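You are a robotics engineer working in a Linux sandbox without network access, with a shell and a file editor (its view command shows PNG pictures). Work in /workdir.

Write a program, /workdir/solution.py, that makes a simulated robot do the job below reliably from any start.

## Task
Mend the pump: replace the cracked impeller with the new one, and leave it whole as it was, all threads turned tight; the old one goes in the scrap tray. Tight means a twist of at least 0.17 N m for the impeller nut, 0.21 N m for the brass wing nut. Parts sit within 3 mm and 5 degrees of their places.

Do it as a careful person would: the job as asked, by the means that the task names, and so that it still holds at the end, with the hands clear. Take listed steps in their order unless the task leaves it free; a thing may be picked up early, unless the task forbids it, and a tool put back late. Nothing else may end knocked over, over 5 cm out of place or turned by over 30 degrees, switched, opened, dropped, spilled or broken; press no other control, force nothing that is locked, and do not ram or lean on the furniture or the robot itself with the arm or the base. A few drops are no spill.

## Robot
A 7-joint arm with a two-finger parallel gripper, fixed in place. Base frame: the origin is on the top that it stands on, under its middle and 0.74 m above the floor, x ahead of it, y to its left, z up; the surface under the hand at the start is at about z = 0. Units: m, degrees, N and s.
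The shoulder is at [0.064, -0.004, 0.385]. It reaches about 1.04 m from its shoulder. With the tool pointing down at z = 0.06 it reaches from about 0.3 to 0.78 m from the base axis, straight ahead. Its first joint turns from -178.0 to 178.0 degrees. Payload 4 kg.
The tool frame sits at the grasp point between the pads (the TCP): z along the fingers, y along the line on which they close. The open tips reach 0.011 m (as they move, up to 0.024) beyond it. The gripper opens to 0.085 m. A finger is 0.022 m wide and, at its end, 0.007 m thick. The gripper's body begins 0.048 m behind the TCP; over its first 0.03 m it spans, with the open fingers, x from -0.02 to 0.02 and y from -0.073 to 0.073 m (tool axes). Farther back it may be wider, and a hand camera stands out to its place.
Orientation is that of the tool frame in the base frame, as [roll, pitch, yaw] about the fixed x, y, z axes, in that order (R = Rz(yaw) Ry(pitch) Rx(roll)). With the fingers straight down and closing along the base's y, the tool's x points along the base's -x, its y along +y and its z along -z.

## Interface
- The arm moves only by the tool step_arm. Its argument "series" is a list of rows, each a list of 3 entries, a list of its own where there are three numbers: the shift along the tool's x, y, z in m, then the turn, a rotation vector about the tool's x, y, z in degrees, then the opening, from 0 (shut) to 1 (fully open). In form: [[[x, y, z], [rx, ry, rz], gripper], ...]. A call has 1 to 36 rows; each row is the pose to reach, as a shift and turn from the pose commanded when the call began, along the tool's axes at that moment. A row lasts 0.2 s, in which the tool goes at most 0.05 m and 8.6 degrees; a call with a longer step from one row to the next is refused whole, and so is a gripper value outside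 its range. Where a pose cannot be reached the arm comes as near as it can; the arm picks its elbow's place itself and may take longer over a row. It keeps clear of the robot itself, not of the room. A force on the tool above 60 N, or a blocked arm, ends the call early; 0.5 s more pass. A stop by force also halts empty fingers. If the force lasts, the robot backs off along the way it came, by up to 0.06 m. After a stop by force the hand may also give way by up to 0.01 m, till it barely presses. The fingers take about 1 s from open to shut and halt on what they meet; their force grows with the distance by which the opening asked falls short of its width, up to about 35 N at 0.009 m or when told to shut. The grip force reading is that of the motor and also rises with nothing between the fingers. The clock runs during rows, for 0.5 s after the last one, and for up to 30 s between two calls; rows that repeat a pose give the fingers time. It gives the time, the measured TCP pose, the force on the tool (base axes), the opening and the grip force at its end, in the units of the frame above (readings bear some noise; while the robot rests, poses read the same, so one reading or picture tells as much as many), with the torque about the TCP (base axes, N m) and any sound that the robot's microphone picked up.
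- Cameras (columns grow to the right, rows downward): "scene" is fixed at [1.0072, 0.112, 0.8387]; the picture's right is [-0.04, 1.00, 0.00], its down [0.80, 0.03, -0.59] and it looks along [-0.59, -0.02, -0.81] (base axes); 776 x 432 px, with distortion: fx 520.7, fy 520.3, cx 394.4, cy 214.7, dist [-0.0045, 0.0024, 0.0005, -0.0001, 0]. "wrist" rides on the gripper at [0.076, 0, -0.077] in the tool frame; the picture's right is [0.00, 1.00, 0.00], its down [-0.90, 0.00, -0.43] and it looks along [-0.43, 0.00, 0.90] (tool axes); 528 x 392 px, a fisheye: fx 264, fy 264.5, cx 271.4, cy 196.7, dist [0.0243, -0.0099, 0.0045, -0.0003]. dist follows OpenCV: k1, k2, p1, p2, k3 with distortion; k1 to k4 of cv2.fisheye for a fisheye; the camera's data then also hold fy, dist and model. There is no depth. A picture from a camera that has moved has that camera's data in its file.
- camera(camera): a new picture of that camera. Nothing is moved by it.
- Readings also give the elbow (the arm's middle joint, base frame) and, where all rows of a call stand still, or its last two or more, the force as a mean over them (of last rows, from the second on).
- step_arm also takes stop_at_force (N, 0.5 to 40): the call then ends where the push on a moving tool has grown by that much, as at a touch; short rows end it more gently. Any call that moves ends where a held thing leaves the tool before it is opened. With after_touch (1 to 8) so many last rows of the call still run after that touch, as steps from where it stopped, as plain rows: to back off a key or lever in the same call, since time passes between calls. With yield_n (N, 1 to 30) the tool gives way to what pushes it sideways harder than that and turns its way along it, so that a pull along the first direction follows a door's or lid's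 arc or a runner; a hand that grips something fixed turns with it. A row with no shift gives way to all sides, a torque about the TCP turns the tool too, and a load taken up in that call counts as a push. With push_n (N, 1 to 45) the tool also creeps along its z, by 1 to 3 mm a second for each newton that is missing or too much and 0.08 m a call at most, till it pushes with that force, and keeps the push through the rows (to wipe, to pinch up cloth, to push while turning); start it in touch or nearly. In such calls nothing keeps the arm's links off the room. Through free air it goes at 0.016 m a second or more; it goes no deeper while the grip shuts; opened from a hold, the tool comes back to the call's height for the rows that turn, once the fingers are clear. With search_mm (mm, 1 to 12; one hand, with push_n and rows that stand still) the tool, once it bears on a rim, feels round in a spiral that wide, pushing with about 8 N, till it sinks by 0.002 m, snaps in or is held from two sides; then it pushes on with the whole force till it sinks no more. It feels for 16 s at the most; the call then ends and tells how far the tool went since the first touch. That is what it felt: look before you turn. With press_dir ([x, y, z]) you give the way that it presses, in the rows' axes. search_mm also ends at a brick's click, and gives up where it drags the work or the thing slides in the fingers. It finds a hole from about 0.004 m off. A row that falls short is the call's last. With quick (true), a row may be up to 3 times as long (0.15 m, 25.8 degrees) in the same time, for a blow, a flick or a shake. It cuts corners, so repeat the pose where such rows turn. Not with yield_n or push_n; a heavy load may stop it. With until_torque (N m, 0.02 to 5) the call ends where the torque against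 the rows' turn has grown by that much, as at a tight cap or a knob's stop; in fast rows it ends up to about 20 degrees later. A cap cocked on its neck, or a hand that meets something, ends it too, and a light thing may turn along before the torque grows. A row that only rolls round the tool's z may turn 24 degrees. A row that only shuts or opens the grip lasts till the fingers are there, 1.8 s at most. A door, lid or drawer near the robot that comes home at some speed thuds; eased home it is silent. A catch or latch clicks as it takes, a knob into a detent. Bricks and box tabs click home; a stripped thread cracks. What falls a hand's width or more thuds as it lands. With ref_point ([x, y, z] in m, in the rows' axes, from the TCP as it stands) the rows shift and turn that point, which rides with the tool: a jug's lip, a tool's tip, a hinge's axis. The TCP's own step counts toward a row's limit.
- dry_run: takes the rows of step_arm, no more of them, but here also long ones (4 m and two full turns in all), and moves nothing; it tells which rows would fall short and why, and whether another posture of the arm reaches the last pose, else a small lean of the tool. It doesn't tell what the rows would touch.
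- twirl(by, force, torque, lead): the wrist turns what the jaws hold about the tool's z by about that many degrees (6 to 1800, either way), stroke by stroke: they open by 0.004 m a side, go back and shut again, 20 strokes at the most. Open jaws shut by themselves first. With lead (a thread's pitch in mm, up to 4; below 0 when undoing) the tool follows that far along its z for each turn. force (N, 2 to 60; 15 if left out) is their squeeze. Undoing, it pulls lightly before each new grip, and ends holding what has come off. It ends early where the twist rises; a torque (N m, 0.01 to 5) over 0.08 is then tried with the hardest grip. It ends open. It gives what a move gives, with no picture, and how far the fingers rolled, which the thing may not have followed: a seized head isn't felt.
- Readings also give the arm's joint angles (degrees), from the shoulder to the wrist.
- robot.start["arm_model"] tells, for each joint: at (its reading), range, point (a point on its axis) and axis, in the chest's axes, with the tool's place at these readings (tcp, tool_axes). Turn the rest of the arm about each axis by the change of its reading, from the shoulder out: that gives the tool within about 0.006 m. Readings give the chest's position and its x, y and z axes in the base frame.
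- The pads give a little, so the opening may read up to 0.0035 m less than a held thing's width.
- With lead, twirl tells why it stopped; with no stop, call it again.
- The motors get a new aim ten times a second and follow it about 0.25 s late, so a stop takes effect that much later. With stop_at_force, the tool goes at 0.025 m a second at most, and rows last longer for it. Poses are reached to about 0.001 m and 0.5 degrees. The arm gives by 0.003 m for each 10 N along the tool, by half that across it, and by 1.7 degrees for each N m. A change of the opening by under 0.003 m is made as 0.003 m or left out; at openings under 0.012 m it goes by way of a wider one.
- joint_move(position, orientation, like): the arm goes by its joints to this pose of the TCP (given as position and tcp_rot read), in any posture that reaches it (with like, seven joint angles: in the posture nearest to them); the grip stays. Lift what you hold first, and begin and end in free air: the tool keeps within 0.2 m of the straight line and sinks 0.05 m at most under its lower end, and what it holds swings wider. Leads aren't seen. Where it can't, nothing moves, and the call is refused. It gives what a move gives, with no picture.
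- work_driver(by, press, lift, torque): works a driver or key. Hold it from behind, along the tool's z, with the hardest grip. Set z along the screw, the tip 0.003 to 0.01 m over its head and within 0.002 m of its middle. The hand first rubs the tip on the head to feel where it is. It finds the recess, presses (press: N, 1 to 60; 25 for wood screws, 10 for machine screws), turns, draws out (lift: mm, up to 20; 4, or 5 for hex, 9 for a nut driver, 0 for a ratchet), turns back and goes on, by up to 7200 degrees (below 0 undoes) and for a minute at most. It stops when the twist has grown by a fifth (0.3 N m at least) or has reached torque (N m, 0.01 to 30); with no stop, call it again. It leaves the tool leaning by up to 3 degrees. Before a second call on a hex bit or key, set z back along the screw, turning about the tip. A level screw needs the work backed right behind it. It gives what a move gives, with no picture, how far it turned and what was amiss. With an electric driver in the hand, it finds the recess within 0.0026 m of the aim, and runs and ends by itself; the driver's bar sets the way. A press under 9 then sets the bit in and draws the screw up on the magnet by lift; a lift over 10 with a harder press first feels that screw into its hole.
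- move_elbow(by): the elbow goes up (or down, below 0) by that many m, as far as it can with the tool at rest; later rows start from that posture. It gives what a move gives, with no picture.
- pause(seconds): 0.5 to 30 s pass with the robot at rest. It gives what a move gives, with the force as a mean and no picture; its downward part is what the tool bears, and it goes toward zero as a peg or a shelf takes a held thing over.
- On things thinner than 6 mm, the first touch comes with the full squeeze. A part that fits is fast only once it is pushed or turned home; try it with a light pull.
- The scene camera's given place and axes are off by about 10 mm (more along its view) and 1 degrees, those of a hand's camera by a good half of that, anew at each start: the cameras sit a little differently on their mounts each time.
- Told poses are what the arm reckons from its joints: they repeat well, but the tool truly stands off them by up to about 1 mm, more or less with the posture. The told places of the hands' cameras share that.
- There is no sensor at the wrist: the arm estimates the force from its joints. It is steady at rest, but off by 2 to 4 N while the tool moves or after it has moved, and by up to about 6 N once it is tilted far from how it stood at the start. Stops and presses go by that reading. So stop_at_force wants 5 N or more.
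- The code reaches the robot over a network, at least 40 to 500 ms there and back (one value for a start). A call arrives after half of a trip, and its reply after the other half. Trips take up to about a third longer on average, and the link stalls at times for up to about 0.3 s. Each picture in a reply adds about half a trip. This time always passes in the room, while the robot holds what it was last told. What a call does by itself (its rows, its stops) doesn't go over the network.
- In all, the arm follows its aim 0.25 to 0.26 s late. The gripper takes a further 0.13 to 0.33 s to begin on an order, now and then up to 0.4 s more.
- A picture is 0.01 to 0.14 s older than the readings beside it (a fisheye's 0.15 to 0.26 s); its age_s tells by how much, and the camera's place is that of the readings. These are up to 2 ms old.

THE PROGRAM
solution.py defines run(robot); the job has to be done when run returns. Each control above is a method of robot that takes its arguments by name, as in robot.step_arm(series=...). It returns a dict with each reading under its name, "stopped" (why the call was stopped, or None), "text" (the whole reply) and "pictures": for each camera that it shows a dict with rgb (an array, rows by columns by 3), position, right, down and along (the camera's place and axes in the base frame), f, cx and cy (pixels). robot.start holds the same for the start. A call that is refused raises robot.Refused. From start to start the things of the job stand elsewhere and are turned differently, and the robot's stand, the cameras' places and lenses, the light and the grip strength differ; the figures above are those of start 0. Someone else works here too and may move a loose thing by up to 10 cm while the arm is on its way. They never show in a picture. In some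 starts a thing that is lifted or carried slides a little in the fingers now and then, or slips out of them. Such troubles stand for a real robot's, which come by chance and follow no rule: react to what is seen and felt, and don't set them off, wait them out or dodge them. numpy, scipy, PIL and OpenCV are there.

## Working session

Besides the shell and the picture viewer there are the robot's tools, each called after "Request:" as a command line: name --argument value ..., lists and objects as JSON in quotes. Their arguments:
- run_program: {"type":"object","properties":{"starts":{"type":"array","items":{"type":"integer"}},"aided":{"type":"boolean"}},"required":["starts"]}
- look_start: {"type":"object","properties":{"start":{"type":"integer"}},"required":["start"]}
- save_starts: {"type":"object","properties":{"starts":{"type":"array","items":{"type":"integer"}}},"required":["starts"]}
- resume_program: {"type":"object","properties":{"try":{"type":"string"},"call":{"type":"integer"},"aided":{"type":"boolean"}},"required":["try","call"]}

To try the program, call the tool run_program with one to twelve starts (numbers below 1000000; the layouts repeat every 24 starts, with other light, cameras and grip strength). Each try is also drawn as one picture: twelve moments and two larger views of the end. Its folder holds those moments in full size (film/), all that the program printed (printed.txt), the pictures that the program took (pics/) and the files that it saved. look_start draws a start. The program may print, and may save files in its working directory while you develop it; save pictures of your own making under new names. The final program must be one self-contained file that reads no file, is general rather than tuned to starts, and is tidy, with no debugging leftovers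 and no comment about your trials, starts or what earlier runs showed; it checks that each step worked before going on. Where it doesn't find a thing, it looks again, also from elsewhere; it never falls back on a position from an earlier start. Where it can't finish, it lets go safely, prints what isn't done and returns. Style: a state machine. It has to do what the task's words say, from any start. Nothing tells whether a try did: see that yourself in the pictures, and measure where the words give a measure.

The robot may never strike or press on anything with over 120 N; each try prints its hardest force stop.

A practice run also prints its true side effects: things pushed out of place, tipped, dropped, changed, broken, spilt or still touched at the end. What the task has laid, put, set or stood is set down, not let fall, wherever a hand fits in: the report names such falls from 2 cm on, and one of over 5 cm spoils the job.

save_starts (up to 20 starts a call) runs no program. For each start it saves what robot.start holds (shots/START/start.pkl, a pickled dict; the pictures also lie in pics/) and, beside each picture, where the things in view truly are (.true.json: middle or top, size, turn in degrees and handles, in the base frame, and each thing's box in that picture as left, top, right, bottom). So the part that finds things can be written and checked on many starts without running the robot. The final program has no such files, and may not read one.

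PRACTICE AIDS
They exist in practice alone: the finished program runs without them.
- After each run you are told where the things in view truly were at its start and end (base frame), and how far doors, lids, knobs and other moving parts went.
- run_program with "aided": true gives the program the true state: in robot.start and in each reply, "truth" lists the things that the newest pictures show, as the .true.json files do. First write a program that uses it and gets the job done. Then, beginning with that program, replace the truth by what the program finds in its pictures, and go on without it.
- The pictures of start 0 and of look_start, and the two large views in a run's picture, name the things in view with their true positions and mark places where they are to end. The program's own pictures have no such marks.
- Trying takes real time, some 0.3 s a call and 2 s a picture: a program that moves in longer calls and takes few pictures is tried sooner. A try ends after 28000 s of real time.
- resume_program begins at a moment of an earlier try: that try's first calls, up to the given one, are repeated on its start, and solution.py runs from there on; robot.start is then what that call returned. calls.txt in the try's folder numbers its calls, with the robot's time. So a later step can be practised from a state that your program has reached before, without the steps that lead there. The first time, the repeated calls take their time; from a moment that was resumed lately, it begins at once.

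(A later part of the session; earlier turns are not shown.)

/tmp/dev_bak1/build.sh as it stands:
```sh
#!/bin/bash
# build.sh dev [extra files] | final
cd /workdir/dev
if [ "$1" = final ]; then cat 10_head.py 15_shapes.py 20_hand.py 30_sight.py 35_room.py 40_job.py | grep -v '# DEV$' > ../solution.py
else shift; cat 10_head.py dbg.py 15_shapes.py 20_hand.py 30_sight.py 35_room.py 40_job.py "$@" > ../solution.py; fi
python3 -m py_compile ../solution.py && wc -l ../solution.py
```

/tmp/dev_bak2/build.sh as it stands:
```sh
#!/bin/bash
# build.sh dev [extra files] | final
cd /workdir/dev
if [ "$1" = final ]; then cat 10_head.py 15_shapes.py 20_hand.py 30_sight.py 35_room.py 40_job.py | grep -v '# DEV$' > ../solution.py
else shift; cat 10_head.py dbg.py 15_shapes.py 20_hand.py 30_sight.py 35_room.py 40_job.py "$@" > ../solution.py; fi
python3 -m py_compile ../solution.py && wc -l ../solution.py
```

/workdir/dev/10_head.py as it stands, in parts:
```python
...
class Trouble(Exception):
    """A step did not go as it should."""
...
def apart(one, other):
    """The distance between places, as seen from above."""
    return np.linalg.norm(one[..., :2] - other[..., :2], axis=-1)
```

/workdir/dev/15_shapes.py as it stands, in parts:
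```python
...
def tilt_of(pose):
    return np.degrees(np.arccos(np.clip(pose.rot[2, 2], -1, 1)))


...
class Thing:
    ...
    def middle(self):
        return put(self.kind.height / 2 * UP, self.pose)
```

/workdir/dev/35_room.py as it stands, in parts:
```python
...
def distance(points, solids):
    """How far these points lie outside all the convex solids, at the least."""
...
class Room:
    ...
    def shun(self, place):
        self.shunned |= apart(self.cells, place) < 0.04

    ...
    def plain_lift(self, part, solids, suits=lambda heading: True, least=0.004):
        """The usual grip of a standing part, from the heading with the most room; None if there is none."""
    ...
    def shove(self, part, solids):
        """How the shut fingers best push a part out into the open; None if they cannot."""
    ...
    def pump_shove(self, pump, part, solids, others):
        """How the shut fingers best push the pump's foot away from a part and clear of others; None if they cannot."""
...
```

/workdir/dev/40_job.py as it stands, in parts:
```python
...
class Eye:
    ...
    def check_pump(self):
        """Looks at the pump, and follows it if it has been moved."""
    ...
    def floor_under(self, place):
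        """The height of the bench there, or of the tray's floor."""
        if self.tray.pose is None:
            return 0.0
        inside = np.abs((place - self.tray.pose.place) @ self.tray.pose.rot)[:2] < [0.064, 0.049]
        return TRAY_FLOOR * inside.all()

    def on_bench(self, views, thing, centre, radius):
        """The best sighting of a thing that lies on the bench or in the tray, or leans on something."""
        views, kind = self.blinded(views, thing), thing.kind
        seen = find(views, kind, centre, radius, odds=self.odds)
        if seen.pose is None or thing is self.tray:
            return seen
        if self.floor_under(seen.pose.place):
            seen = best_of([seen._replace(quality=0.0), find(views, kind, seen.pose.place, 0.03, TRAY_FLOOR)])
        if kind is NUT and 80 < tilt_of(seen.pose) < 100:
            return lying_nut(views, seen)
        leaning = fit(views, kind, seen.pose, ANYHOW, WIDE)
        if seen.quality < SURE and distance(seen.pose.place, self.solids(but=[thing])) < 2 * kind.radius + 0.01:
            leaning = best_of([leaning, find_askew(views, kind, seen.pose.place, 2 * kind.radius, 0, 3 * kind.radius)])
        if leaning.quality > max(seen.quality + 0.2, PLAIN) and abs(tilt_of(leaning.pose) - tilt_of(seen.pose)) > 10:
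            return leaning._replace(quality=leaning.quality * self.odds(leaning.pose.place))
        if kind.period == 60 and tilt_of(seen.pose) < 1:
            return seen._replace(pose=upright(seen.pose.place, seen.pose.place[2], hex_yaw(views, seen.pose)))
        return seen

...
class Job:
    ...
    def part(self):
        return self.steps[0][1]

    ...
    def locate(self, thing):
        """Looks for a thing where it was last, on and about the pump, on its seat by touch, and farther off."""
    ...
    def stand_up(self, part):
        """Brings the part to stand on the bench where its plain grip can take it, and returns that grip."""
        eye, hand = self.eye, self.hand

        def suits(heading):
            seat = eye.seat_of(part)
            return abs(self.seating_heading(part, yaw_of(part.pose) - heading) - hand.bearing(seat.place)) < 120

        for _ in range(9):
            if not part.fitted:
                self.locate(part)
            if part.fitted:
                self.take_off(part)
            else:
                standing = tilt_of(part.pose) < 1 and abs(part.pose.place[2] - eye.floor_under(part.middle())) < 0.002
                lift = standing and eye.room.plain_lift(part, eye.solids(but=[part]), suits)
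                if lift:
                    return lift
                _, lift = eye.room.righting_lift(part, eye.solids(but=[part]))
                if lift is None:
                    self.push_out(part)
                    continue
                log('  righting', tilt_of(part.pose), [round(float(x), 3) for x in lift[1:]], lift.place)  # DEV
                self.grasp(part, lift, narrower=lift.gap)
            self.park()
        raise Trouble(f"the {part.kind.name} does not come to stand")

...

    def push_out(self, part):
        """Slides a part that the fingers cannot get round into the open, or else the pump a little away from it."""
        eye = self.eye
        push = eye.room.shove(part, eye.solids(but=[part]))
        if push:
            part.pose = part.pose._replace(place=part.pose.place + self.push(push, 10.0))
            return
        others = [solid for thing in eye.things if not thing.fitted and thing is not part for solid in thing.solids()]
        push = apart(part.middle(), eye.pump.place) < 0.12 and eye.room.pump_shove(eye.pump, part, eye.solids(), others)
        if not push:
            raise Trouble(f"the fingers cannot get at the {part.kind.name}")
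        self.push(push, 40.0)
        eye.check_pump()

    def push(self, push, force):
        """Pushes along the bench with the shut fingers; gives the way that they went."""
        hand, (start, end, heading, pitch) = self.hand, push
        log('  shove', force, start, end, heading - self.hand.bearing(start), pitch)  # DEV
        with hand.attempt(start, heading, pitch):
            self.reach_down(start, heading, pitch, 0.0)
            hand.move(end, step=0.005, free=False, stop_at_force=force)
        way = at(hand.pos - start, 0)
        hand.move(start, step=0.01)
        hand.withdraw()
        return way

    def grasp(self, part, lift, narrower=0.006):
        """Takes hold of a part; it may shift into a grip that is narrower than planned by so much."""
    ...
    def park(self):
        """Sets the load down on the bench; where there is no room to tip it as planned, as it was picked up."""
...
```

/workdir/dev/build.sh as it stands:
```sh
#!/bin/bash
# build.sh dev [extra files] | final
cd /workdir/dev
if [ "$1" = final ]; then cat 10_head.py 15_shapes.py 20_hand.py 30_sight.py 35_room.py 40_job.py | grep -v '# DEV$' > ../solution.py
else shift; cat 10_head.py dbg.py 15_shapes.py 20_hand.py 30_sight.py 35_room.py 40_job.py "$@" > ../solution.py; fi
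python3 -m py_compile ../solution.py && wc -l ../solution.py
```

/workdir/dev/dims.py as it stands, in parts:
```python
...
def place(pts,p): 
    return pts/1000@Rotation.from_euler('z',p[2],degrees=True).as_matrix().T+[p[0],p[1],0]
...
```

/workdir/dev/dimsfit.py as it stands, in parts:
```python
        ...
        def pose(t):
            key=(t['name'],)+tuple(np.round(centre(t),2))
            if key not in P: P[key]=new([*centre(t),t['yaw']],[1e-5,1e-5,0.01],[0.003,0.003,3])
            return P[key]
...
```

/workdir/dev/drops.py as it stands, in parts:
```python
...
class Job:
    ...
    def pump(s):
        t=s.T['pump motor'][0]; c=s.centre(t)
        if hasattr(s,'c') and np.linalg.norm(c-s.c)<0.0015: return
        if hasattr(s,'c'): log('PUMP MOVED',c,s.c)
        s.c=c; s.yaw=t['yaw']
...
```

```bash
cd /workdir && cat dev/30_sight.py
```

```text
# ---------------------------------------------------------------- sight

ON_BENCH = np.array([0.01, 0.01, 0, 0, 0, 0.2])         # how far a fit may shift and turn a pose
ANYHOW = np.array([0.01, 0.01, 0.01, 0.2, 0.2, 0.2])
MOUNT_SLACK = np.array([0.005, 0.005, 0.008, 0.01, 0.01, 0.01])
NEAR, WIDE = (5, 3, 2, 2), (8, 5, 3, 2, 2)              # pixels within which the rounds of a fit look for edges

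Sighting = namedtuple("Sighting", "pose quality")


def ramp(x, low, high):
    return np.clip((x - low) / (high - low), 0, 1).astype(np.float32)


def sample(image, pixels):
    flat = pixels.reshape(-1, 2)
    return ndimage.map_coordinates(image, [flat[:, 1], flat[:, 0]], order=1, mode="nearest").reshape(pixels.shape[:-1])


def local_median(logs):
    return cv2.medianBlur(np.clip(120 * (logs - 4), 0, 255).astype(np.uint8), 61) / np.float32(120) + 4


class View:
    """A picture of the hand camera, taken with the fingers wide open, and what its colours say.

    `shade` tells for each colour how surely a pixel has it; `relief` falls at the edge of such a thing.
    `mount` is the camera's shift and turn from where it is told to sit, shared by all views.
    """

    def __init__(self, picture, mount):
        self.picture, self.mount = picture, mount
        self.place = np.array(picture["position"], float)
        self.axes = Rotation.from_matrix(np.column_stack([picture[k] for k in ("right", "down", "along")])).as_matrix()
        self.focal = np.array([picture["f"], picture["fy"]])
        self.centre = np.array([picture["cx"], picture["cy"]])
        rows, cols = np.indices(picture["rgb"].shape[:2])
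        across, down = np.abs(cols - self.centre[0]) / self.focal[0], (rows - self.centre[1]) / self.focal[1]
        fingers = down > np.interp(across, [0, 0.2, 0.31, 0.47, 0.54, 0.72, 1], [0.5, 0.47, 0.11, 0.11, 0.28, 0.3, 0.55])
        self.clear = ndimage.binary_erosion(~fingers & (np.hypot(across, down) < 1.05), iterations=2).astype(np.float32)
        self.logs = np.log(cv2.GaussianBlur(picture["rgb"].astype(np.float32), (0, 0), 0.8) + 6)
        middle = (self.clear > 0) & (np.hypot(across, down) < 0.6)
        self.restore_highlights(middle)
        self.read_colours(middle)

    def restore_highlights(self, middle):
        """Where the green or the red is burnt out, it is made up from the next colour, as the bench round it has it."""
        for k in (1, 0):
            this, following = self.logs[..., k], self.logs[..., k + 1]
            restored = np.minimum(following, local_median(following)) + np.median((this - following)[middle])
            self.logs[..., k] = np.where(this > this.max() - 0.05, np.maximum(this, restored), this)

    def read_colours(self, middle):
        """Sorts the pixels by how they differ from the bench; ratios of colours hardly change in shadow."""
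        red, green, blue = np.moveaxis(self.logs, 2, 0)
        cool, rosy = blue - (red + green) / 2, red - green
        bench = middle & (green > np.median(green[middle]) - 0.3)
        bench &= np.abs(cool - np.percentile(cool[bench], 25)) < 0.06
        cool, rosy, light = (x - np.median(x[bench]) for x in (cool, rosy, green))
        nearby = (cv2.medianBlur(np.clip(128 + 500 * cool, 88, 143).astype(np.uint8), 111) - 128.0) / 500
        tray = ramp(rosy + 0.8 * cool, 0.25, 0.45)
        brass = ramp(cool, -0.2, -0.4) * (1 - tray)
        glint = ramp(green - ndimage.grey_dilation(ndimage.grey_opening(green, 11), 15), 0.02, 0.08)
        glint *= ndimage.grey_dilation(cv2.blur(brass, (3, 3)), 19)
        self.shade = {
            "dark": ramp(light, -0.3, -0.7) * ramp(cool - nearby, -0.02, 0.06),
            "grey": ramp(cool - nearby, 0.025, 0.07) * ramp(light, -1.5, -1.1),
            "brass": np.maximum(brass, glint),
            "red": tray,
            "bench": ramp(np.abs(cool + 0.045), 0.11, 0.08) * ramp(light, -1.4, -1.1) * (1 - tray)}
        self.relief = {"dark": np.exp(green) / -60, "hole": light / -0.8, "grey": np.clip(cool, -0.15, 0.2) / 0.09,
                       "brass": np.maximum(np.clip(cool, -0.7, 0.05) / -0.45, glint - 0.1) * (1 - tray), "red": tray}

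    def without(self, solids, cells=()):
        """This view, blind where these solids and these cells of the bench are."""
        view, mask = copy.copy(self), self.outline(solids)[2]
        for pixel in self.project(np.reshape(cells, (-1, 3))):
            cv2.circle(mask, tuple(pixel.astype(int).tolist()), 7, 1, -1)
        view.clear = self.clear * (1 - cv2.dilate(mask, np.ones((3, 3), np.uint8)))
        return view

    def compared(self, earlier):
        """This view, with all that has grown lighter or more neutral since one from the same place counted as grey."""
        view, change = copy.copy(self), self.logs - earlier.logs
        red, green, blue = np.moveaxis(change - np.median(change[self.clear > 0], axis=0), 2, 0)
        cooler = cv2.GaussianBlur(blue - (red + green) / 2, (0, 0), 1.2)
        neutral = np.where(earlier.shade["bench"] > 0.5, cooler, -cooler * ramp(green, -0.25, -0.05))
        changed = np.maximum(ramp(green, 0.2, 0.45), ramp(neutral, 0.025, 0.07))
        view.shade, view.relief = {**self.shade, "grey": changed}, {**self.relief, "grey": changed}
        return view

    def discounted(self, solids):
        """This view, with the dark of these solids counted by half."""
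        view = copy.copy(self)
        view.shade = {**self.shade, "dark": self.shade["dark"] * (1 - 0.5 * self.outline(solids)[2])}
        return view

    def project(self, points, mount=None):
        mount = self.mount if mount is None else mount
        local = ((points - self.place) @ self.axes - mount[:3]) @ Rotation.from_rotvec(mount[3:]).as_matrix()
        off_axis = np.maximum(np.hypot(local[..., 0], local[..., 1]), 1e-9)
        angle = np.minimum(np.arctan2(off_axis, local[..., 2]), 1.5)
        bent = angle * np.polyval([*self.picture["dist"][::-1], 1], angle ** 2)
        return self.centre + self.focal * local[..., :2] * (bent / off_axis)[..., None]

    def outline(self, solids, spacing=2.0):
        """Points of these convex solids that lie on their joint silhouette, its normals, and its area as a mask."""
        mask = np.zeros(self.clear.shape, np.uint8)
        points, normals = [np.zeros((0, 3))], [np.zeros((0, 2))]
        for solid in solids:
            pixels = self.project(solid)
            hull = cv2.convexHull(pixels.astype(np.float32), returnPoints=False)[:, 0]
            cv2.fillConvexPoly(mask, np.round(pixels[hull] * 16).astype(np.int32), 1, shift=4)
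            loop = np.append(hull, hull[0])
            sides = np.diff(pixels[loop], axis=0)
            run = np.append(0, np.cumsum(np.linalg.norm(sides, axis=1) + 1e-6))
            steps = np.interp(np.arange(spacing / 2, run[-1], spacing), run, np.arange(len(loop)))
            side, share = steps.astype(int), (steps % 1)[:, None]
            points.append(solid[loop[side]] * (1 - share) + solid[loop[side + 1]] * share)
            normals.append(sides[side][:, ::-1] * [1, -1] / np.diff(run)[side, None])
        points, normals = np.vstack(points), np.vstack(normals)
        outside = self.project(points) + 2.2 * normals
        keep = (sample(mask, outside) == 0) & (sample(self.clear, outside) > 0.9)
        return points[keep], normals[keep], mask

    def edges(self, points, normals, colour, reach):
        """The picture's edge of that colour nearest to each point of an outline, and how clear it is."""
        pixels = self.project(points)
        offsets = np.arange(-reach - 2, reach + 2.1, 0.5)
        profile = sample(self.relief[colour], pixels[:, None] + offsets[:, None] * normals[:, None])
        fall = np.clip(profile[:, :-4] - profile[:, 4:], 0, None)
        offsets = offsets[2:-2]
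        best = offsets[np.argmax(fall * np.exp(-(offsets / reach) ** 2), axis=1)]
        weight = fall ** 2 * (np.abs(offsets - best[:, None]) < 1.6) + 1e-9
        found = pixels + (weight @ offsets / weight.sum(axis=1))[:, None] * normals
        return found, ramp(np.sqrt(weight.max(axis=1)), 0.12, 0.35)

    def matches(self, kind, pose, reach):
        """For each piece that shows: outline points in the thing's frame, normals, the edges found, their weight."""
        for piece in showing(kind, pose.rot):
            points, normals, _ = self.outline([put(solid, pose) for solid in piece.solids])
            if len(points):
                found, weight = self.edges(points, normals, piece.colour, reach)
                if piece.colour == "dark":
                    weight = weight * (1 - sample(self.shade["brass"], found + 2 * normals))
                yield (points - pose.place) @ pose.rot, normals, found, weight


def showing(kind, rot):
    """The pieces of a thing that can be seen from above when it lies so."""
    side = np.sign(rot[2, 2]) * (abs(rot[2, 2]) > 0.6)
    return [piece for piece in kind.pieces if piece.side_up in (None, side)]


def core(piece):
    """Points just inside the corners of a piece."""
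    corners = [solid[::max(1, len(solid) // 14)] for solid in piece.solids]
    return np.vstack([0.8 * points + 0.2 * points.mean(axis=0) for points in corners])


def filling(views, colour, points):
    """The share of these points (along the last axis but one) that show the colour."""
    shown, seen = 0.0, 0.1 * points.shape[-2]
    for view in views:
        pixels = view.project(points)
        clear = sample(view.clear, pixels)
        shown = shown + (clear * sample(view.shade[colour], pixels)).sum(axis=-1)
        seen = seen + clear.sum(axis=-1)
    return shown / seen * (1 + 0.1 / len(views))


def nudged(pose, change):
    return Pose(Rotation.from_rotvec(change[3:]).as_matrix() @ pose.rot, pose.place + change[:3])


def fit(views, kind, pose, slack=ON_BENCH, reaches=NEAR, calibrate=False):
    """Draws a thing's outline onto the edges in the views; `calibrate` corrects the camera's mount as well."""
    if kind.period < 90 and abs(pose.rot[2, 2]) > 0.99:
        slack = slack * [1, 1, 1, 1, 1, 0]
    free, mount = np.flatnonzero(np.concatenate([slack, MOUNT_SLACK * calibrate])), views[0].mount
    state = np.concatenate([np.zeros(6), mount / MOUNT_SLACK])

    def misses(state, matches):
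        now = nudged(pose, state[:6] * slack)
        return np.concatenate([((view.project(put(points, now), state[6:] * MOUNT_SLACK) - found) * normals).sum(1)
                               for view, points, normals, found, _ in matches])

    for reach in reaches:
        matches = [(view, *match) for view in views
                   for match in view.matches(kind, nudged(pose, state[:6] * slack), reach)]
        if not matches:
            return Sighting(pose, 0.0)
        clearness = np.concatenate([match[4] for match in matches])
        miss = misses(state, matches)
        slope = np.column_stack([(misses(state + 0.01 * np.eye(12)[k], matches) - miss) / 0.01 for k in free])
        step = np.zeros(len(free))
        for _ in range(4):
            weighted = slope.T * clearness / (1 + ((miss + slope @ step) * 3 / reach) ** 2)
            step = -np.linalg.solve(weighted @ slope + np.eye(len(free)), weighted @ miss + state[free])
        state[free] += step
        mount[:] = state[6:] * MOUNT_SLACK
    support = np.sum(clearness * ramp(np.abs(misses(state, matches)), 1.6, 0.6)) / (len(clearness) + 5)
    pose = nudged(pose, state[:6] * slack)
    body = showing(kind, pose.rot)[0]
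    return Sighting(pose, support * filling(views, body.colour, put(core(body), pose)))


def hex_yaw(views, pose):
    """The yaw of a standing impeller, from the six dark corners of its bore."""
    angles = np.arange(0, 360, 2.0)
    wave = 0j
    for view, radius in itertools.product(views, (0.0062, 0.0066, 0.007)):
        ring = pose.place + np.column_stack([radius * unit(angles).T, np.full(len(angles), NEW.height)])
        wave += sample(view.relief["hole"], view.project(ring)) @ np.exp(6j * np.radians(angles))
    return np.angle(wave, deg=True) / 6 - 30


def grid(centre, radius, cell):
    steps = np.arange(-radius, radius + cell / 2, cell)
    return np.stack(np.meshgrid(steps + centre[0], steps + centre[1], indexing="ij"), axis=-1)


def at_height(places, z):
    return np.concatenate([places, np.full(places.shape[:-1] + (1,), z)], axis=-1)


def lying_nut(views, seen):
    """A better sighting of the impeller nut on its side: the knurls run along its axis and the collar shows light."""
    def lightness(spots):
        return np.array([sample(view.logs[..., 1], view.project(spots)) for view in views])

    def collar(heading):
        line = middle + 0.0075 * UP + np.outer(np.linspace(0.005, 0.009, 9), at(unit(heading), 0))
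        flank = at(0.0055 * unit(heading + 90), 0)
        return (2 * lightness(line) - lightness(line + flank) - lightness(line - flank)).max(axis=1).sum()

    middle = put(NUT.height / 2 * UP, seen.pose)
    for _ in range(3):
        spots = at_height(grid(middle, 0.015, 0.0005), middle[2] + 0.007)
        weights = filling(views, "grey", spots[..., None, :]) * (apart(spots, middle) < 0.015) + 1e-9
        middle = at(np.average(spots, axis=(0, 1), weights=weights), middle[2])
    along_x, along_y = np.gradient(lightness(at_height(grid(middle, 0.005, 0.0005), middle[2] + 0.011)), axis=(1, 2))
    across = np.angle(((along_x + 1j * along_y) ** 2).sum(), deg=True) / 2
    top, foot = sorted((across - 90, across + 90), key=collar)
    rot = spin("xz", [90, top + 90])
    return Sighting(Pose(rot, middle - rot[:, 2] * NUT.height / 2),
                    seen.quality * (0.8 + 0.4 * min(collar(foot) - collar(top), 1.5)))


def patches(views, kind, centre, radius, heights):
    """Points round the centre that have the thing's colour over its size and no farther, the likeliest first."""
    places = grid(centre, radius + 2 * kind.radius, kind.radius / 4)
    points = np.stack([at_height(places, z) for z in heights])
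    colour = filling(views, kind.pieces[0].colour, points[..., None, :])
    response = ndimage.gaussian_filter(colour, (0, 2.4, 2.4)) - ndimage.gaussian_filter(colour, (0, 6.5, 6.5))
    peak = (response == ndimage.maximum_filter(response, (5, 7, 7))) & (response > 0.1)
    peak &= np.linalg.norm(places - centre[:2], axis=-1) < radius
    return points[peak][np.argsort(-response[peak])]


def resting_poses(views, kind, place, floor):
    """For each way of lying, the poses about this place that the colours bear out best."""
    shifts = at_height(grid(place, 0.4 * kind.radius, 0.1 * kind.radius).reshape(-1, 2), 0)
    for turn, tip in kind.rests:
        rest = spin("zx", [turn, tip])
        period = kind.period if tip % 180 == 0 else 360
        yaws = np.arange(0, period if period > 90 else 1, 10)
        rots = spin("z", yaws) @ rest
        offsets = -rots[:, :, 2] * [1, 1, 0] * kind.height / 2 + [0, 0, floor - (np.vstack(kind.shape) @ rest[2]).min()]
        body = showing(kind, rest)[0]
        points = np.einsum("yij,pj->ypi", rots, core(body)) + offsets[:, None]
        score = filling(views, body.colour, points[:, None] + shifts[:, None])
        order = np.argsort(-score.max(axis=1))
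        others = [k for k in order if abs(wrap(yaws[k] - yaws[order[0]], period)) > 0.2 * period]
        for k in [order[0]] + others[:1]:
            yield Pose(rots[k], np.average(shifts, axis=0, weights=np.exp(40 * score[k])) + offsets[k])


def any_poses(views, kind, place, floor):
    """Poses of any tilt about this place, bred to fill the thing's colour; they stand on the bench or are over a floor."""
    rng = np.random.default_rng(0)
    body, middle = Piece(kind.shape, kind.pieces[0].colour), np.array([0, 0, kind.height / 2])
    points, families, brood = core(body) - middle, 120, 30
    rots, places = Rotation.random(families, random_state=1).as_matrix(), np.tile(place, (families, 1))
    for spread in 0.7 ** np.arange(7):
        turns = Rotation.from_rotvec(rng.normal(0, 0.3 * spread, (families * brood, 3))).as_matrix()
        new_rots = turns.reshape(families, brood, 3, 3) @ rots[:, None]
        new_places = places[:, None] + rng.normal(0, 0.3 * spread * kind.radius, (families, brood, 3))
        new_rots[:, 0], new_places[:, 0] = rots, places
        clouds = np.einsum("fbij,pj->fbpi", new_rots, points) + new_places[:, :, None]
        lowest = clouds[..., 2].min(axis=-1) - floor
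        score = filling(views, body.colour, clouds) - 20 * np.abs(np.minimum(lowest, 0) if floor else lowest - 0.003)
        best = np.arange(families), score.argmax(axis=1)
        rots, places, score = new_rots[best], new_places[best], score[best]
    return [Pose(rots[k], places[k] - rots[k] @ middle) for k in np.argsort(-score)[:60]]


def best_of(sightings):
    return max(sightings, key=lambda sighting: sighting.quality, default=Sighting(None, 0.0))


def turned(kind, pose, angle):
    """The pose, turned about the vertical through the thing's middle."""
    middle, rot = put([0, 0, kind.height / 2], pose), spin("z", angle)
    return Pose(rot @ pose.rot, middle + rot @ (pose.place - middle))


def find(views, kind, centre, radius, floor=0.0, odds=lambda place: 1.0):
    """The best sighting of a thing that rests on a level floor within this circle, weighed by the odds of its place."""
    def judged(pose, reaches):
        seen = fit(views, kind, pose, reaches=reaches)
        return seen._replace(quality=seen.quality * odds(seen.pose.place))

    places = [place for place in patches(views, kind, centre, radius, [floor + kind.height / 2]) if odds(place)]
    best = best_of(judged(pose, NEAR) for place in places[:6] for pose in resting_poses(views, kind, place, floor))
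    if best.pose is None:
        return best
    period = kind.period if abs(best.pose.rot[2, 2]) > 0.99 else 360
    return best_of([best] + [judged(turned(kind, best.pose, angle), WIDE)
                             for angle in range(0, period * (period > 90), 20)])


def find_askew(views, kind, centre, radius, low, high):
    """The best sighting of a thing that lies anyhow within this circle and between these heights."""
    heights = np.arange(low + kind.height / 2, high, kind.height / 3)
    return best_of(fit(views, kind, pose, ANYHOW, WIDE)
                   for place in patches(views, kind, centre, radius, heights)[:2]
                   for pose in any_poses(views, kind, place, low))
```

View /workdir/runs/030_start171/film.png

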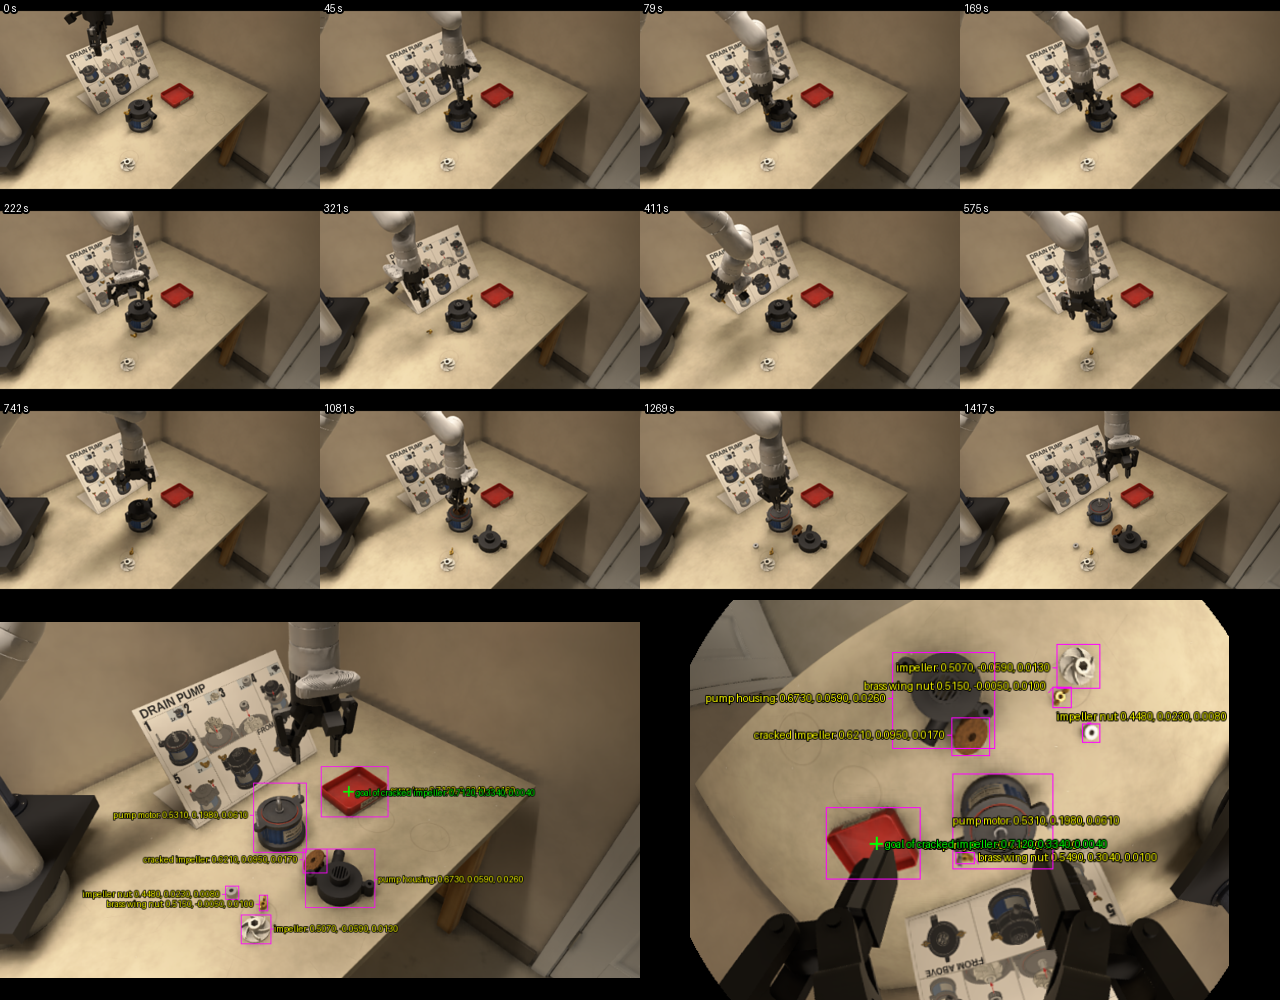

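```bash
cd /workdir && grep -n -A14 "DROP cracked" runs/030_start171/log.txt | cut -c1-200; grep -n -B3 -A16 "shove 40" runs/030_start171/log.txt | cut -c1-200; ls runs/030_start171/pics | tail -3
```

```text
123-  found#87 cracked impeller [0.6224 0.0939 0.0166] tilt 141 q0.76  ERR [ 1. -1. -0.] yaw 29 truetilt 141
124-  look cracked impeller [0.6224 0.0939] 0.7315 0.0
125-  found#89 cracked impeller [0.6223 0.0941 0.0166] tilt 141 q0.85  ERR [ 1. -1. -0.] yaw 28 truetilt 141
126:  shove 40.0 [0.5461 0.0616 0.0281] [0.5412 0.1264 0.0281] 87.1191 30.0
127-  pump 0.6681 [-1.9998 38.4143] 2.0318
128-  pump 0.721 [-0.0617 -0.3879] 0.0027
129-  look cracked impeller [0.6223 0.0941] 0.7488 0.0
130-  found#95 cracked impeller [0.6224 0.0941 0.0166] tilt 141 q0.87  ERR [ 1. -1. -0.] yaw -29 truetilt 141
131-TROUBLE recover the fingers cannot get at the cracked impeller 1311.2
132-== recover cracked impeller 1311.2
133-  look cracked impeller [0.6224 0.0941] 0.7228 0.0
134-  found#97 cracked impeller [0.6224 0.0942 0.0166] tilt 141 q0.84  ERR [ 1. -1. -0.] yaw -29 truetilt 141
135-  look cracked impeller [0.6224 0.0942] 0.7408 0.0
136-  found#99 cracked impeller [0.6225 0.094  0.0166] tilt 141 q0.86  ERR [ 1. -1. -0.] yaw 28 truetilt 141
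137-TROUBLE recover the fingers cannot get at the cracked impeller 1330.7
138-== recover cracked impeller 1330.7
139-  look cracked impeller [0.6225 0.094 ] 0.757 0.0
140-  found#101 cracked impeller [0.6224 0.0941 0.0166] tilt 141 q0.88  ERR [ 1. -1. -0.] yaw 29 truetilt 141
141-  look cracked impeller [0.6224 0.0941] 0.7631 0.0
142-  found#103 cracked impeller [0.6222 0.0941 0.0166] tilt 141 q0.88  ERR [ 1. -1. -0.] yaw 29 truetilt 141
490_wrist.png
493_wrist.json
493_wrist.png
```

```bash
cd /workdir && cp -r dev /tmp/dev_bak3 && cat dev/ed.py && python3 - <<'E'
exec(open('/workdir/dev/ed.py').read())
p='/workdir/dev/40_job.py'
s=open(p).read()
old=s[s.index("    def push_out(self, part):"):s.index("    def push(self, push, force):")]
new='''    def make_room(self, part):
        """For a part that the fingers cannot get round: slides it into the open, or moves a neighbour or the pump."""
        eye = self.eye
        push = eye.room.shove(part, eye.solids(but=[part]))
        if push:
            part.pose = part.pose._replace(place=part.pose.place + self.push(push, 10.0))
            return
        others = [thing for thing in eye.things if thing is not part and not thing.fitted]
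        if any(self.moves_aside(thing, part) for thing in others):
            return
        solids = [solid for thing in others for solid in thing.solids()]
        push = apart(part.middle(), eye.pump.place) < 0.12 and eye.room.pump_shove(eye.pump, part, eye.solids(), solids)
        if not push:
            raise Trouble(f"the fingers cannot get at the {part.kind.name}")
        self.push(push, 40.0)
        eye.check_pump()

    def moves_aside(self, thing, part):
        """Stands a loose thing elsewhere if it is right beside the part and easy to take; True if it does."""
        eye = self.eye
        if thing is self.tray or distance(part.middle(), thing.solids()) > part.kind.radius + 0.025:
            return False
        self.locate(thing)
        lift = eye.stands(thing) and not eye.floor_under(thing.middle()) and eye.room.plain_lift(thing, eye.solids([thing]))
        if lift:
            eye.room.shun(thing.middle())
            self.grasp(thing, lift)
            self.park()
        return bool(lift)

'''
s=s.replace(old,new).replace("self.push_out(part)","self.make_room(part)")
s=s.replace('''                standing = tilt_of(part.pose) < 1 and abs(part.pose.place[2] - eye.floor_under(part.middle())) < 0.002
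                lift = standing and eye.room.plain_lift(part, eye.solids(but=[part]), suits)
''','''                lift = eye.stands(part) and eye.room.plain_lift(part, eye.solids(but=[part]), suits)
''')
s=s.replace('''    def on_bench(self, views, thing, centre, radius):''','''    def stands(self, thing):
        return tilt_of(thing.pose) < 1 and abs(thing.pose.place[2] - self.floor_under(thing.middle())) < 0.002

    def on_bench(self, views, thing, centre, radius):''')
open(p,'w').write(s)
E
cat dev/stage.py; cat dev/t_stuck.py
```

```text
def sub(f,a,b,n=1):
    f='/workdir/dev/'+f; s=open(f).read(); assert a in s,(f,a); open(f,'w').write(s.replace(a,b,n))
def between(f,a,b,new):
    f='/workdir/dev/'+f; s=open(f).read(); i=s.index(a); j=s.index(b,i) if b else len(s); open(f,'w').write(s[:i]+new+s[j:])


# ---- practice only: lets go of the load on the way, to rehearse the recovery
MOST_TROUBLES = 34
_carry, _done, _RNG = Job.carry, set(), []
def _staged(self, place, heading):
    if not _RNG: _RNG.append(np.random.default_rng(int(self.robot.start['pictures']['wrist']['rgb'].sum())))
    rng, hand, (part, pose, lift) = _RNG[0], self.hand, self.load
    key = len(self.steps)
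    if key in _done or lift.pitch or lift.release: return _carry(self, place, heading)
    _done.add(key)
    if rng.random() > 0.6 and part.kind is not HOUSING: return _carry(self, place, heading)
    z = OVER_PUMP_Z + depth_below(part_balls(part.kind, pose), np.array([0.0])).max()
    hand.rise(z, 0.01)
    pump, here, there = self.eye.pump.place, hand.aim, at(place, z)
    line = np.linspace(here, there, 40)
    want = rng.uniform(0.015, 0.075 + part.kind.radius)
    k = np.argmin(np.abs(apart(line, pump) - want))
    poses = hand.path(hand.commanded(), line[min(k + 3, 39)], hand.heading, 0, 0.012, 7.5)
    poses = poses[:1] * max(0, 4 - len(poses)) + poses
    poses[-3:] = [p._replace(opening=lift.opening) for p in poses[-3:]]
    log('STAGED', part.kind.name, 'at r', apart(line[k], pump))
    hand.follow(poses)
    raise Trouble('staged drop %d' % key)
Job.carry = _staged
_run = run
def run(robot):
    import builtins
    global print
    print = lambda *a, **k: builtins.print(*a, **k) if k or not str(a[0]).startswith('Trouble in') else None
    _run(robot)
exec(open('/workdir/dev/rebuild.py').read())
K=dict(wing=WING,nut=NUT,new=NEW,housing=HOUSING)
rng=np.random.default_rng(int(sys.argv[3]))
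jobs=[]
for d in sorted(glob.glob('/workdir/runs/02[56]_*'))[::2]:
    job=rebuild(d.split('/')[-1]); job.hand.pos=job.eye.pump.place; jobs.append(job)
k=sys.argv[1]; kind=K[k]; out=[]; ims=[]; t0=time.time(); N=int(sys.argv[2]); npush=0
for n in range(N):
    job=jobs[n%len(jobs)]; eye=job.eye; pump=eye.pump
    sol=eye.solids(but=[t for t in eye.things if t.kind is NEW or t.kind is OLD or (t.fitted and (k!='wing' or t.kind is WING))])
    part=Thing(kind,np.zeros(3))
    while True:
        turn,tip=kind.rests[rng.integers(len(kind.rests))]; rot=spin('z',rng.uniform(0,360))@spin('zx',[turn,tip])
        r=rng.uniform(0.06,0.09+kind.radius*2); c=pump.place+at(r*unit(rng.uniform(0,360)),0)
        part.pose=Pose(rot,c-rot[:,2]*[1,1,0]*kind.height/2-UP*(np.vstack(kind.shape)@rot[2]).min())
        pts=np.vstack(part.solids())
        if distance(pts,sol).min()>0.002 and eye.room.distance_to(eye.room.walls,pts).min()>0 and not eye.floor_under(c): break
    trail=[part.middle()]; ok=False
    for it in range(5):
        if (tilt_of(part.pose)<1 and eye.room.plain_lift(part,sol)) or eye.room.righting_lift(part,sol)[1] is not None: ok=True; break
        try: s,e,h,p=eye.room.shove(part,sol)
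        except Trouble: break
        npush+=1
        L=np.linalg.norm(e-s); part.pose=part.pose._replace(place=part.pose.place+(e-s)/L*{37:.025,67:.025,62:.05,92:.05,122:.08}[round(L*1000)]); trail.append(part.middle())
    if not ok:
        print(n,'r%.0f t%d reach %.2f pushes %d'%(r*1000,tip,job.hand.reach(c),len(trail)-1))
        im=np.full((260,260,3),255,np.uint8); R_=spin('z',-job.hand.bearing(pump.place))
        P=lambda x:np.round(130-(((np.asarray(x)-pump.place)@R_.T)[...,1::-1])*600).astype(np.int32)
        for x in eye.room.cells[eye.room.walls]: cv2.circle(im,tuple(P(x).tolist()),2,(255,0,0),-1)
        for x in sol: cv2.polylines(im,[cv2.convexHull(P(x))],True,(0,0,0))
        for x in part.solids(): cv2.polylines(im,[cv2.convexHull(P(x))],True,(0,0,255))
        cv2.polylines(im,[P(np.array(trail))],False,(0,160,0)); cv2.putText(im,'%d t%d reach %.2f'%(n,tip,job.hand.reach(c)),(3,14),0,.45,(0,0,0)); ims.append(im)
print('stuck',len(ims),'of',N,'pushes',npush,'%.0fs'%(time.time()-t0))
if ims: sheet(ims[:12],6,'/workdir/v/t%s.png'%sys.argv[3])
```

```bash
cd /workdir && dev/build.sh final && awk 'length>120 {print FILENAME": "FNR": "length": "$0}' solution.py; grep -n "DEV\|log(\|dump(\|trace(\|report(" solution.py; python3 - <<'E'
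import ast,re
s=open('/workdir/solution.py').read()
t=ast.parse(s)
names=[]
for n in ast.walk(t):
    if isinstance(n,(ast.FunctionDef,ast.ClassDef)): names.append(n.name)
for n in t.body:
    if isinstance(n,ast.Assign):
        for x in ast.walk(n.targets[0]):
            if isinstance(x,ast.Name): names.append(x.id)
    if isinstance(n,(ast.Import,ast.ImportFrom)):
        names+= [a.asname or a.name for a in n.names]
for n in sorted(set(names)):
    c=len(re.findall(r'\b'+n+r'\b',s))
    if c<2: print('unused',n)
# unused locals and args
for f in ast.walk(t):
    if isinstance(f,ast.FunctionDef):
        st={x.id for x in ast.walk(f) if isinstance(x,ast.Name) and isinstance(x.ctx,ast.Store)}|{a.arg for a in f.args.args}
        ld={x.id for x in ast.walk(f) if isinstance(x,ast.Name) and isinstance(x.ctx,ast.Load)}
        u=st-ld-{'_','self'}
        if u: print(f.name,u)
# attributes stored but never read
st={x.attr for x in ast.walk(t) if isinstance(x,ast.Attribute) and isinstance(x.ctx,ast.Store)}
ld={x.attr for x in ast.walk(t) if isinstance(x,ast.Attribute) and isinstance(x.ctx,ast.Load)}
print('attrs',st-ld)
E
grep -n -B3 -A2 "^# ------" solution.py
```

```text
1623 ../solution.py
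solution.py: 404: 123:         """Lets go of a nut: the twist that was on it, by the fall of the torque or the arm's spring, whichever is less."""
solution.py: 411: 126:         """Goes high up and then by the joints to over a place, with the elbow up and the wrist unwound, if there is a way."""
solution.py: 465: 121:         fingers = down > np.interp(across, [0, 0.2, 0.31, 0.47, 0.54, 0.72, 1], [0.5, 0.47, 0.11, 0.11, 0.28, 0.3, 0.55])
solution.py: 706: 123:     """Poses of any tilt about this place, bred to fill the thing's colour; they stand on the bench or are over a floor."""
solution.py: 852: 122:         The map shows more of a tall thing than stands there, so a pose that overlaps it a little is only the last choice.
solution.py: 907: 122:         shut_room = np.min([self.clearance(hand_balls(gap + spare), rots, places, solids) for spare in (0, 0.01)], axis=0)
solution.py: 945: 122:         space = np.min([distance(trail, solids), self.distance_to(self.walls, trail), self.hand.reach(trail) - TOOL_NEAR],
solution.py: 957: 124:         k = np.argmax((room > -0.001) + space[-1] + 8 * room - 0.2 * run_up - 1e-4 * np.abs(pitch) - 0.01 * (turn % 90 > 0))
solution.py: 980: 129:         """Where the TCP is when the load stands on bare bench near the pump, and its heading there; None if there is no room."""
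solution.py: 1042: 122:         """How far a sighting there is to be trusted: not beyond the arm's reach, and less at the foot of a tall thing."""
solution.py: 1174: 121:                      for z in np.arange(seat.place[2], 0.12, 0.006) for turn in range(0, 180 if kind is WING else 1, 20)]
solution.py: 1448: 124:         lift = eye.stands(thing) and not eye.floor_under(thing.middle()) and eye.room.plain_lift(thing, eye.solids([thing]))
467:        self.logs = np.log(cv2.GaussianBlur(picture["rgb"].astype(np.float32), (0, 0), 0.8) + 6)
unused roll
build {'hand'}
set_down {'pose'}
attrs set()
53-    return np.linalg.norm(one[..., :2] - other[..., :2], axis=-1)
54-
55-
56:# ---------------------------------------------------------------- the things
57-
58-Pose = namedtuple("Pose", "rot place")
--
177-        return put(self.kind.height / 2 * UP, self.pose)
178-
179-
180:# ---------------------------------------------------------------- the arm
181-
182-Aim = namedtuple("Aim", "place heading pitch rot opening")
--
424-        return max(abs(self.joints[2]) - 55, abs(self.joints[4]) - 70, abs(off_middle) - 60)
425-
426-
427:# ---------------------------------------------------------------- sight
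428-
429-ON_BENCH = np.array([0.01, 0.01, 0, 0, 0, 0.2])         # how far a fit may shift and turn a pose
--
754-                   for pose in any_poses(views, kind, place, low))
755-
756-
757:# ---------------------------------------------------------------- room to move
758-
759-MAP_RADIUS, MAP_CELL = 0.45, 0.01
--
1016-        return places[best], headings[best]
1017-
1018-
1019:# ---------------------------------------------------------------- the job
1020-
1021-FAINT, PLAIN, SURE = 0.15, 0.3, 0.45        # qualities of a sighting
```

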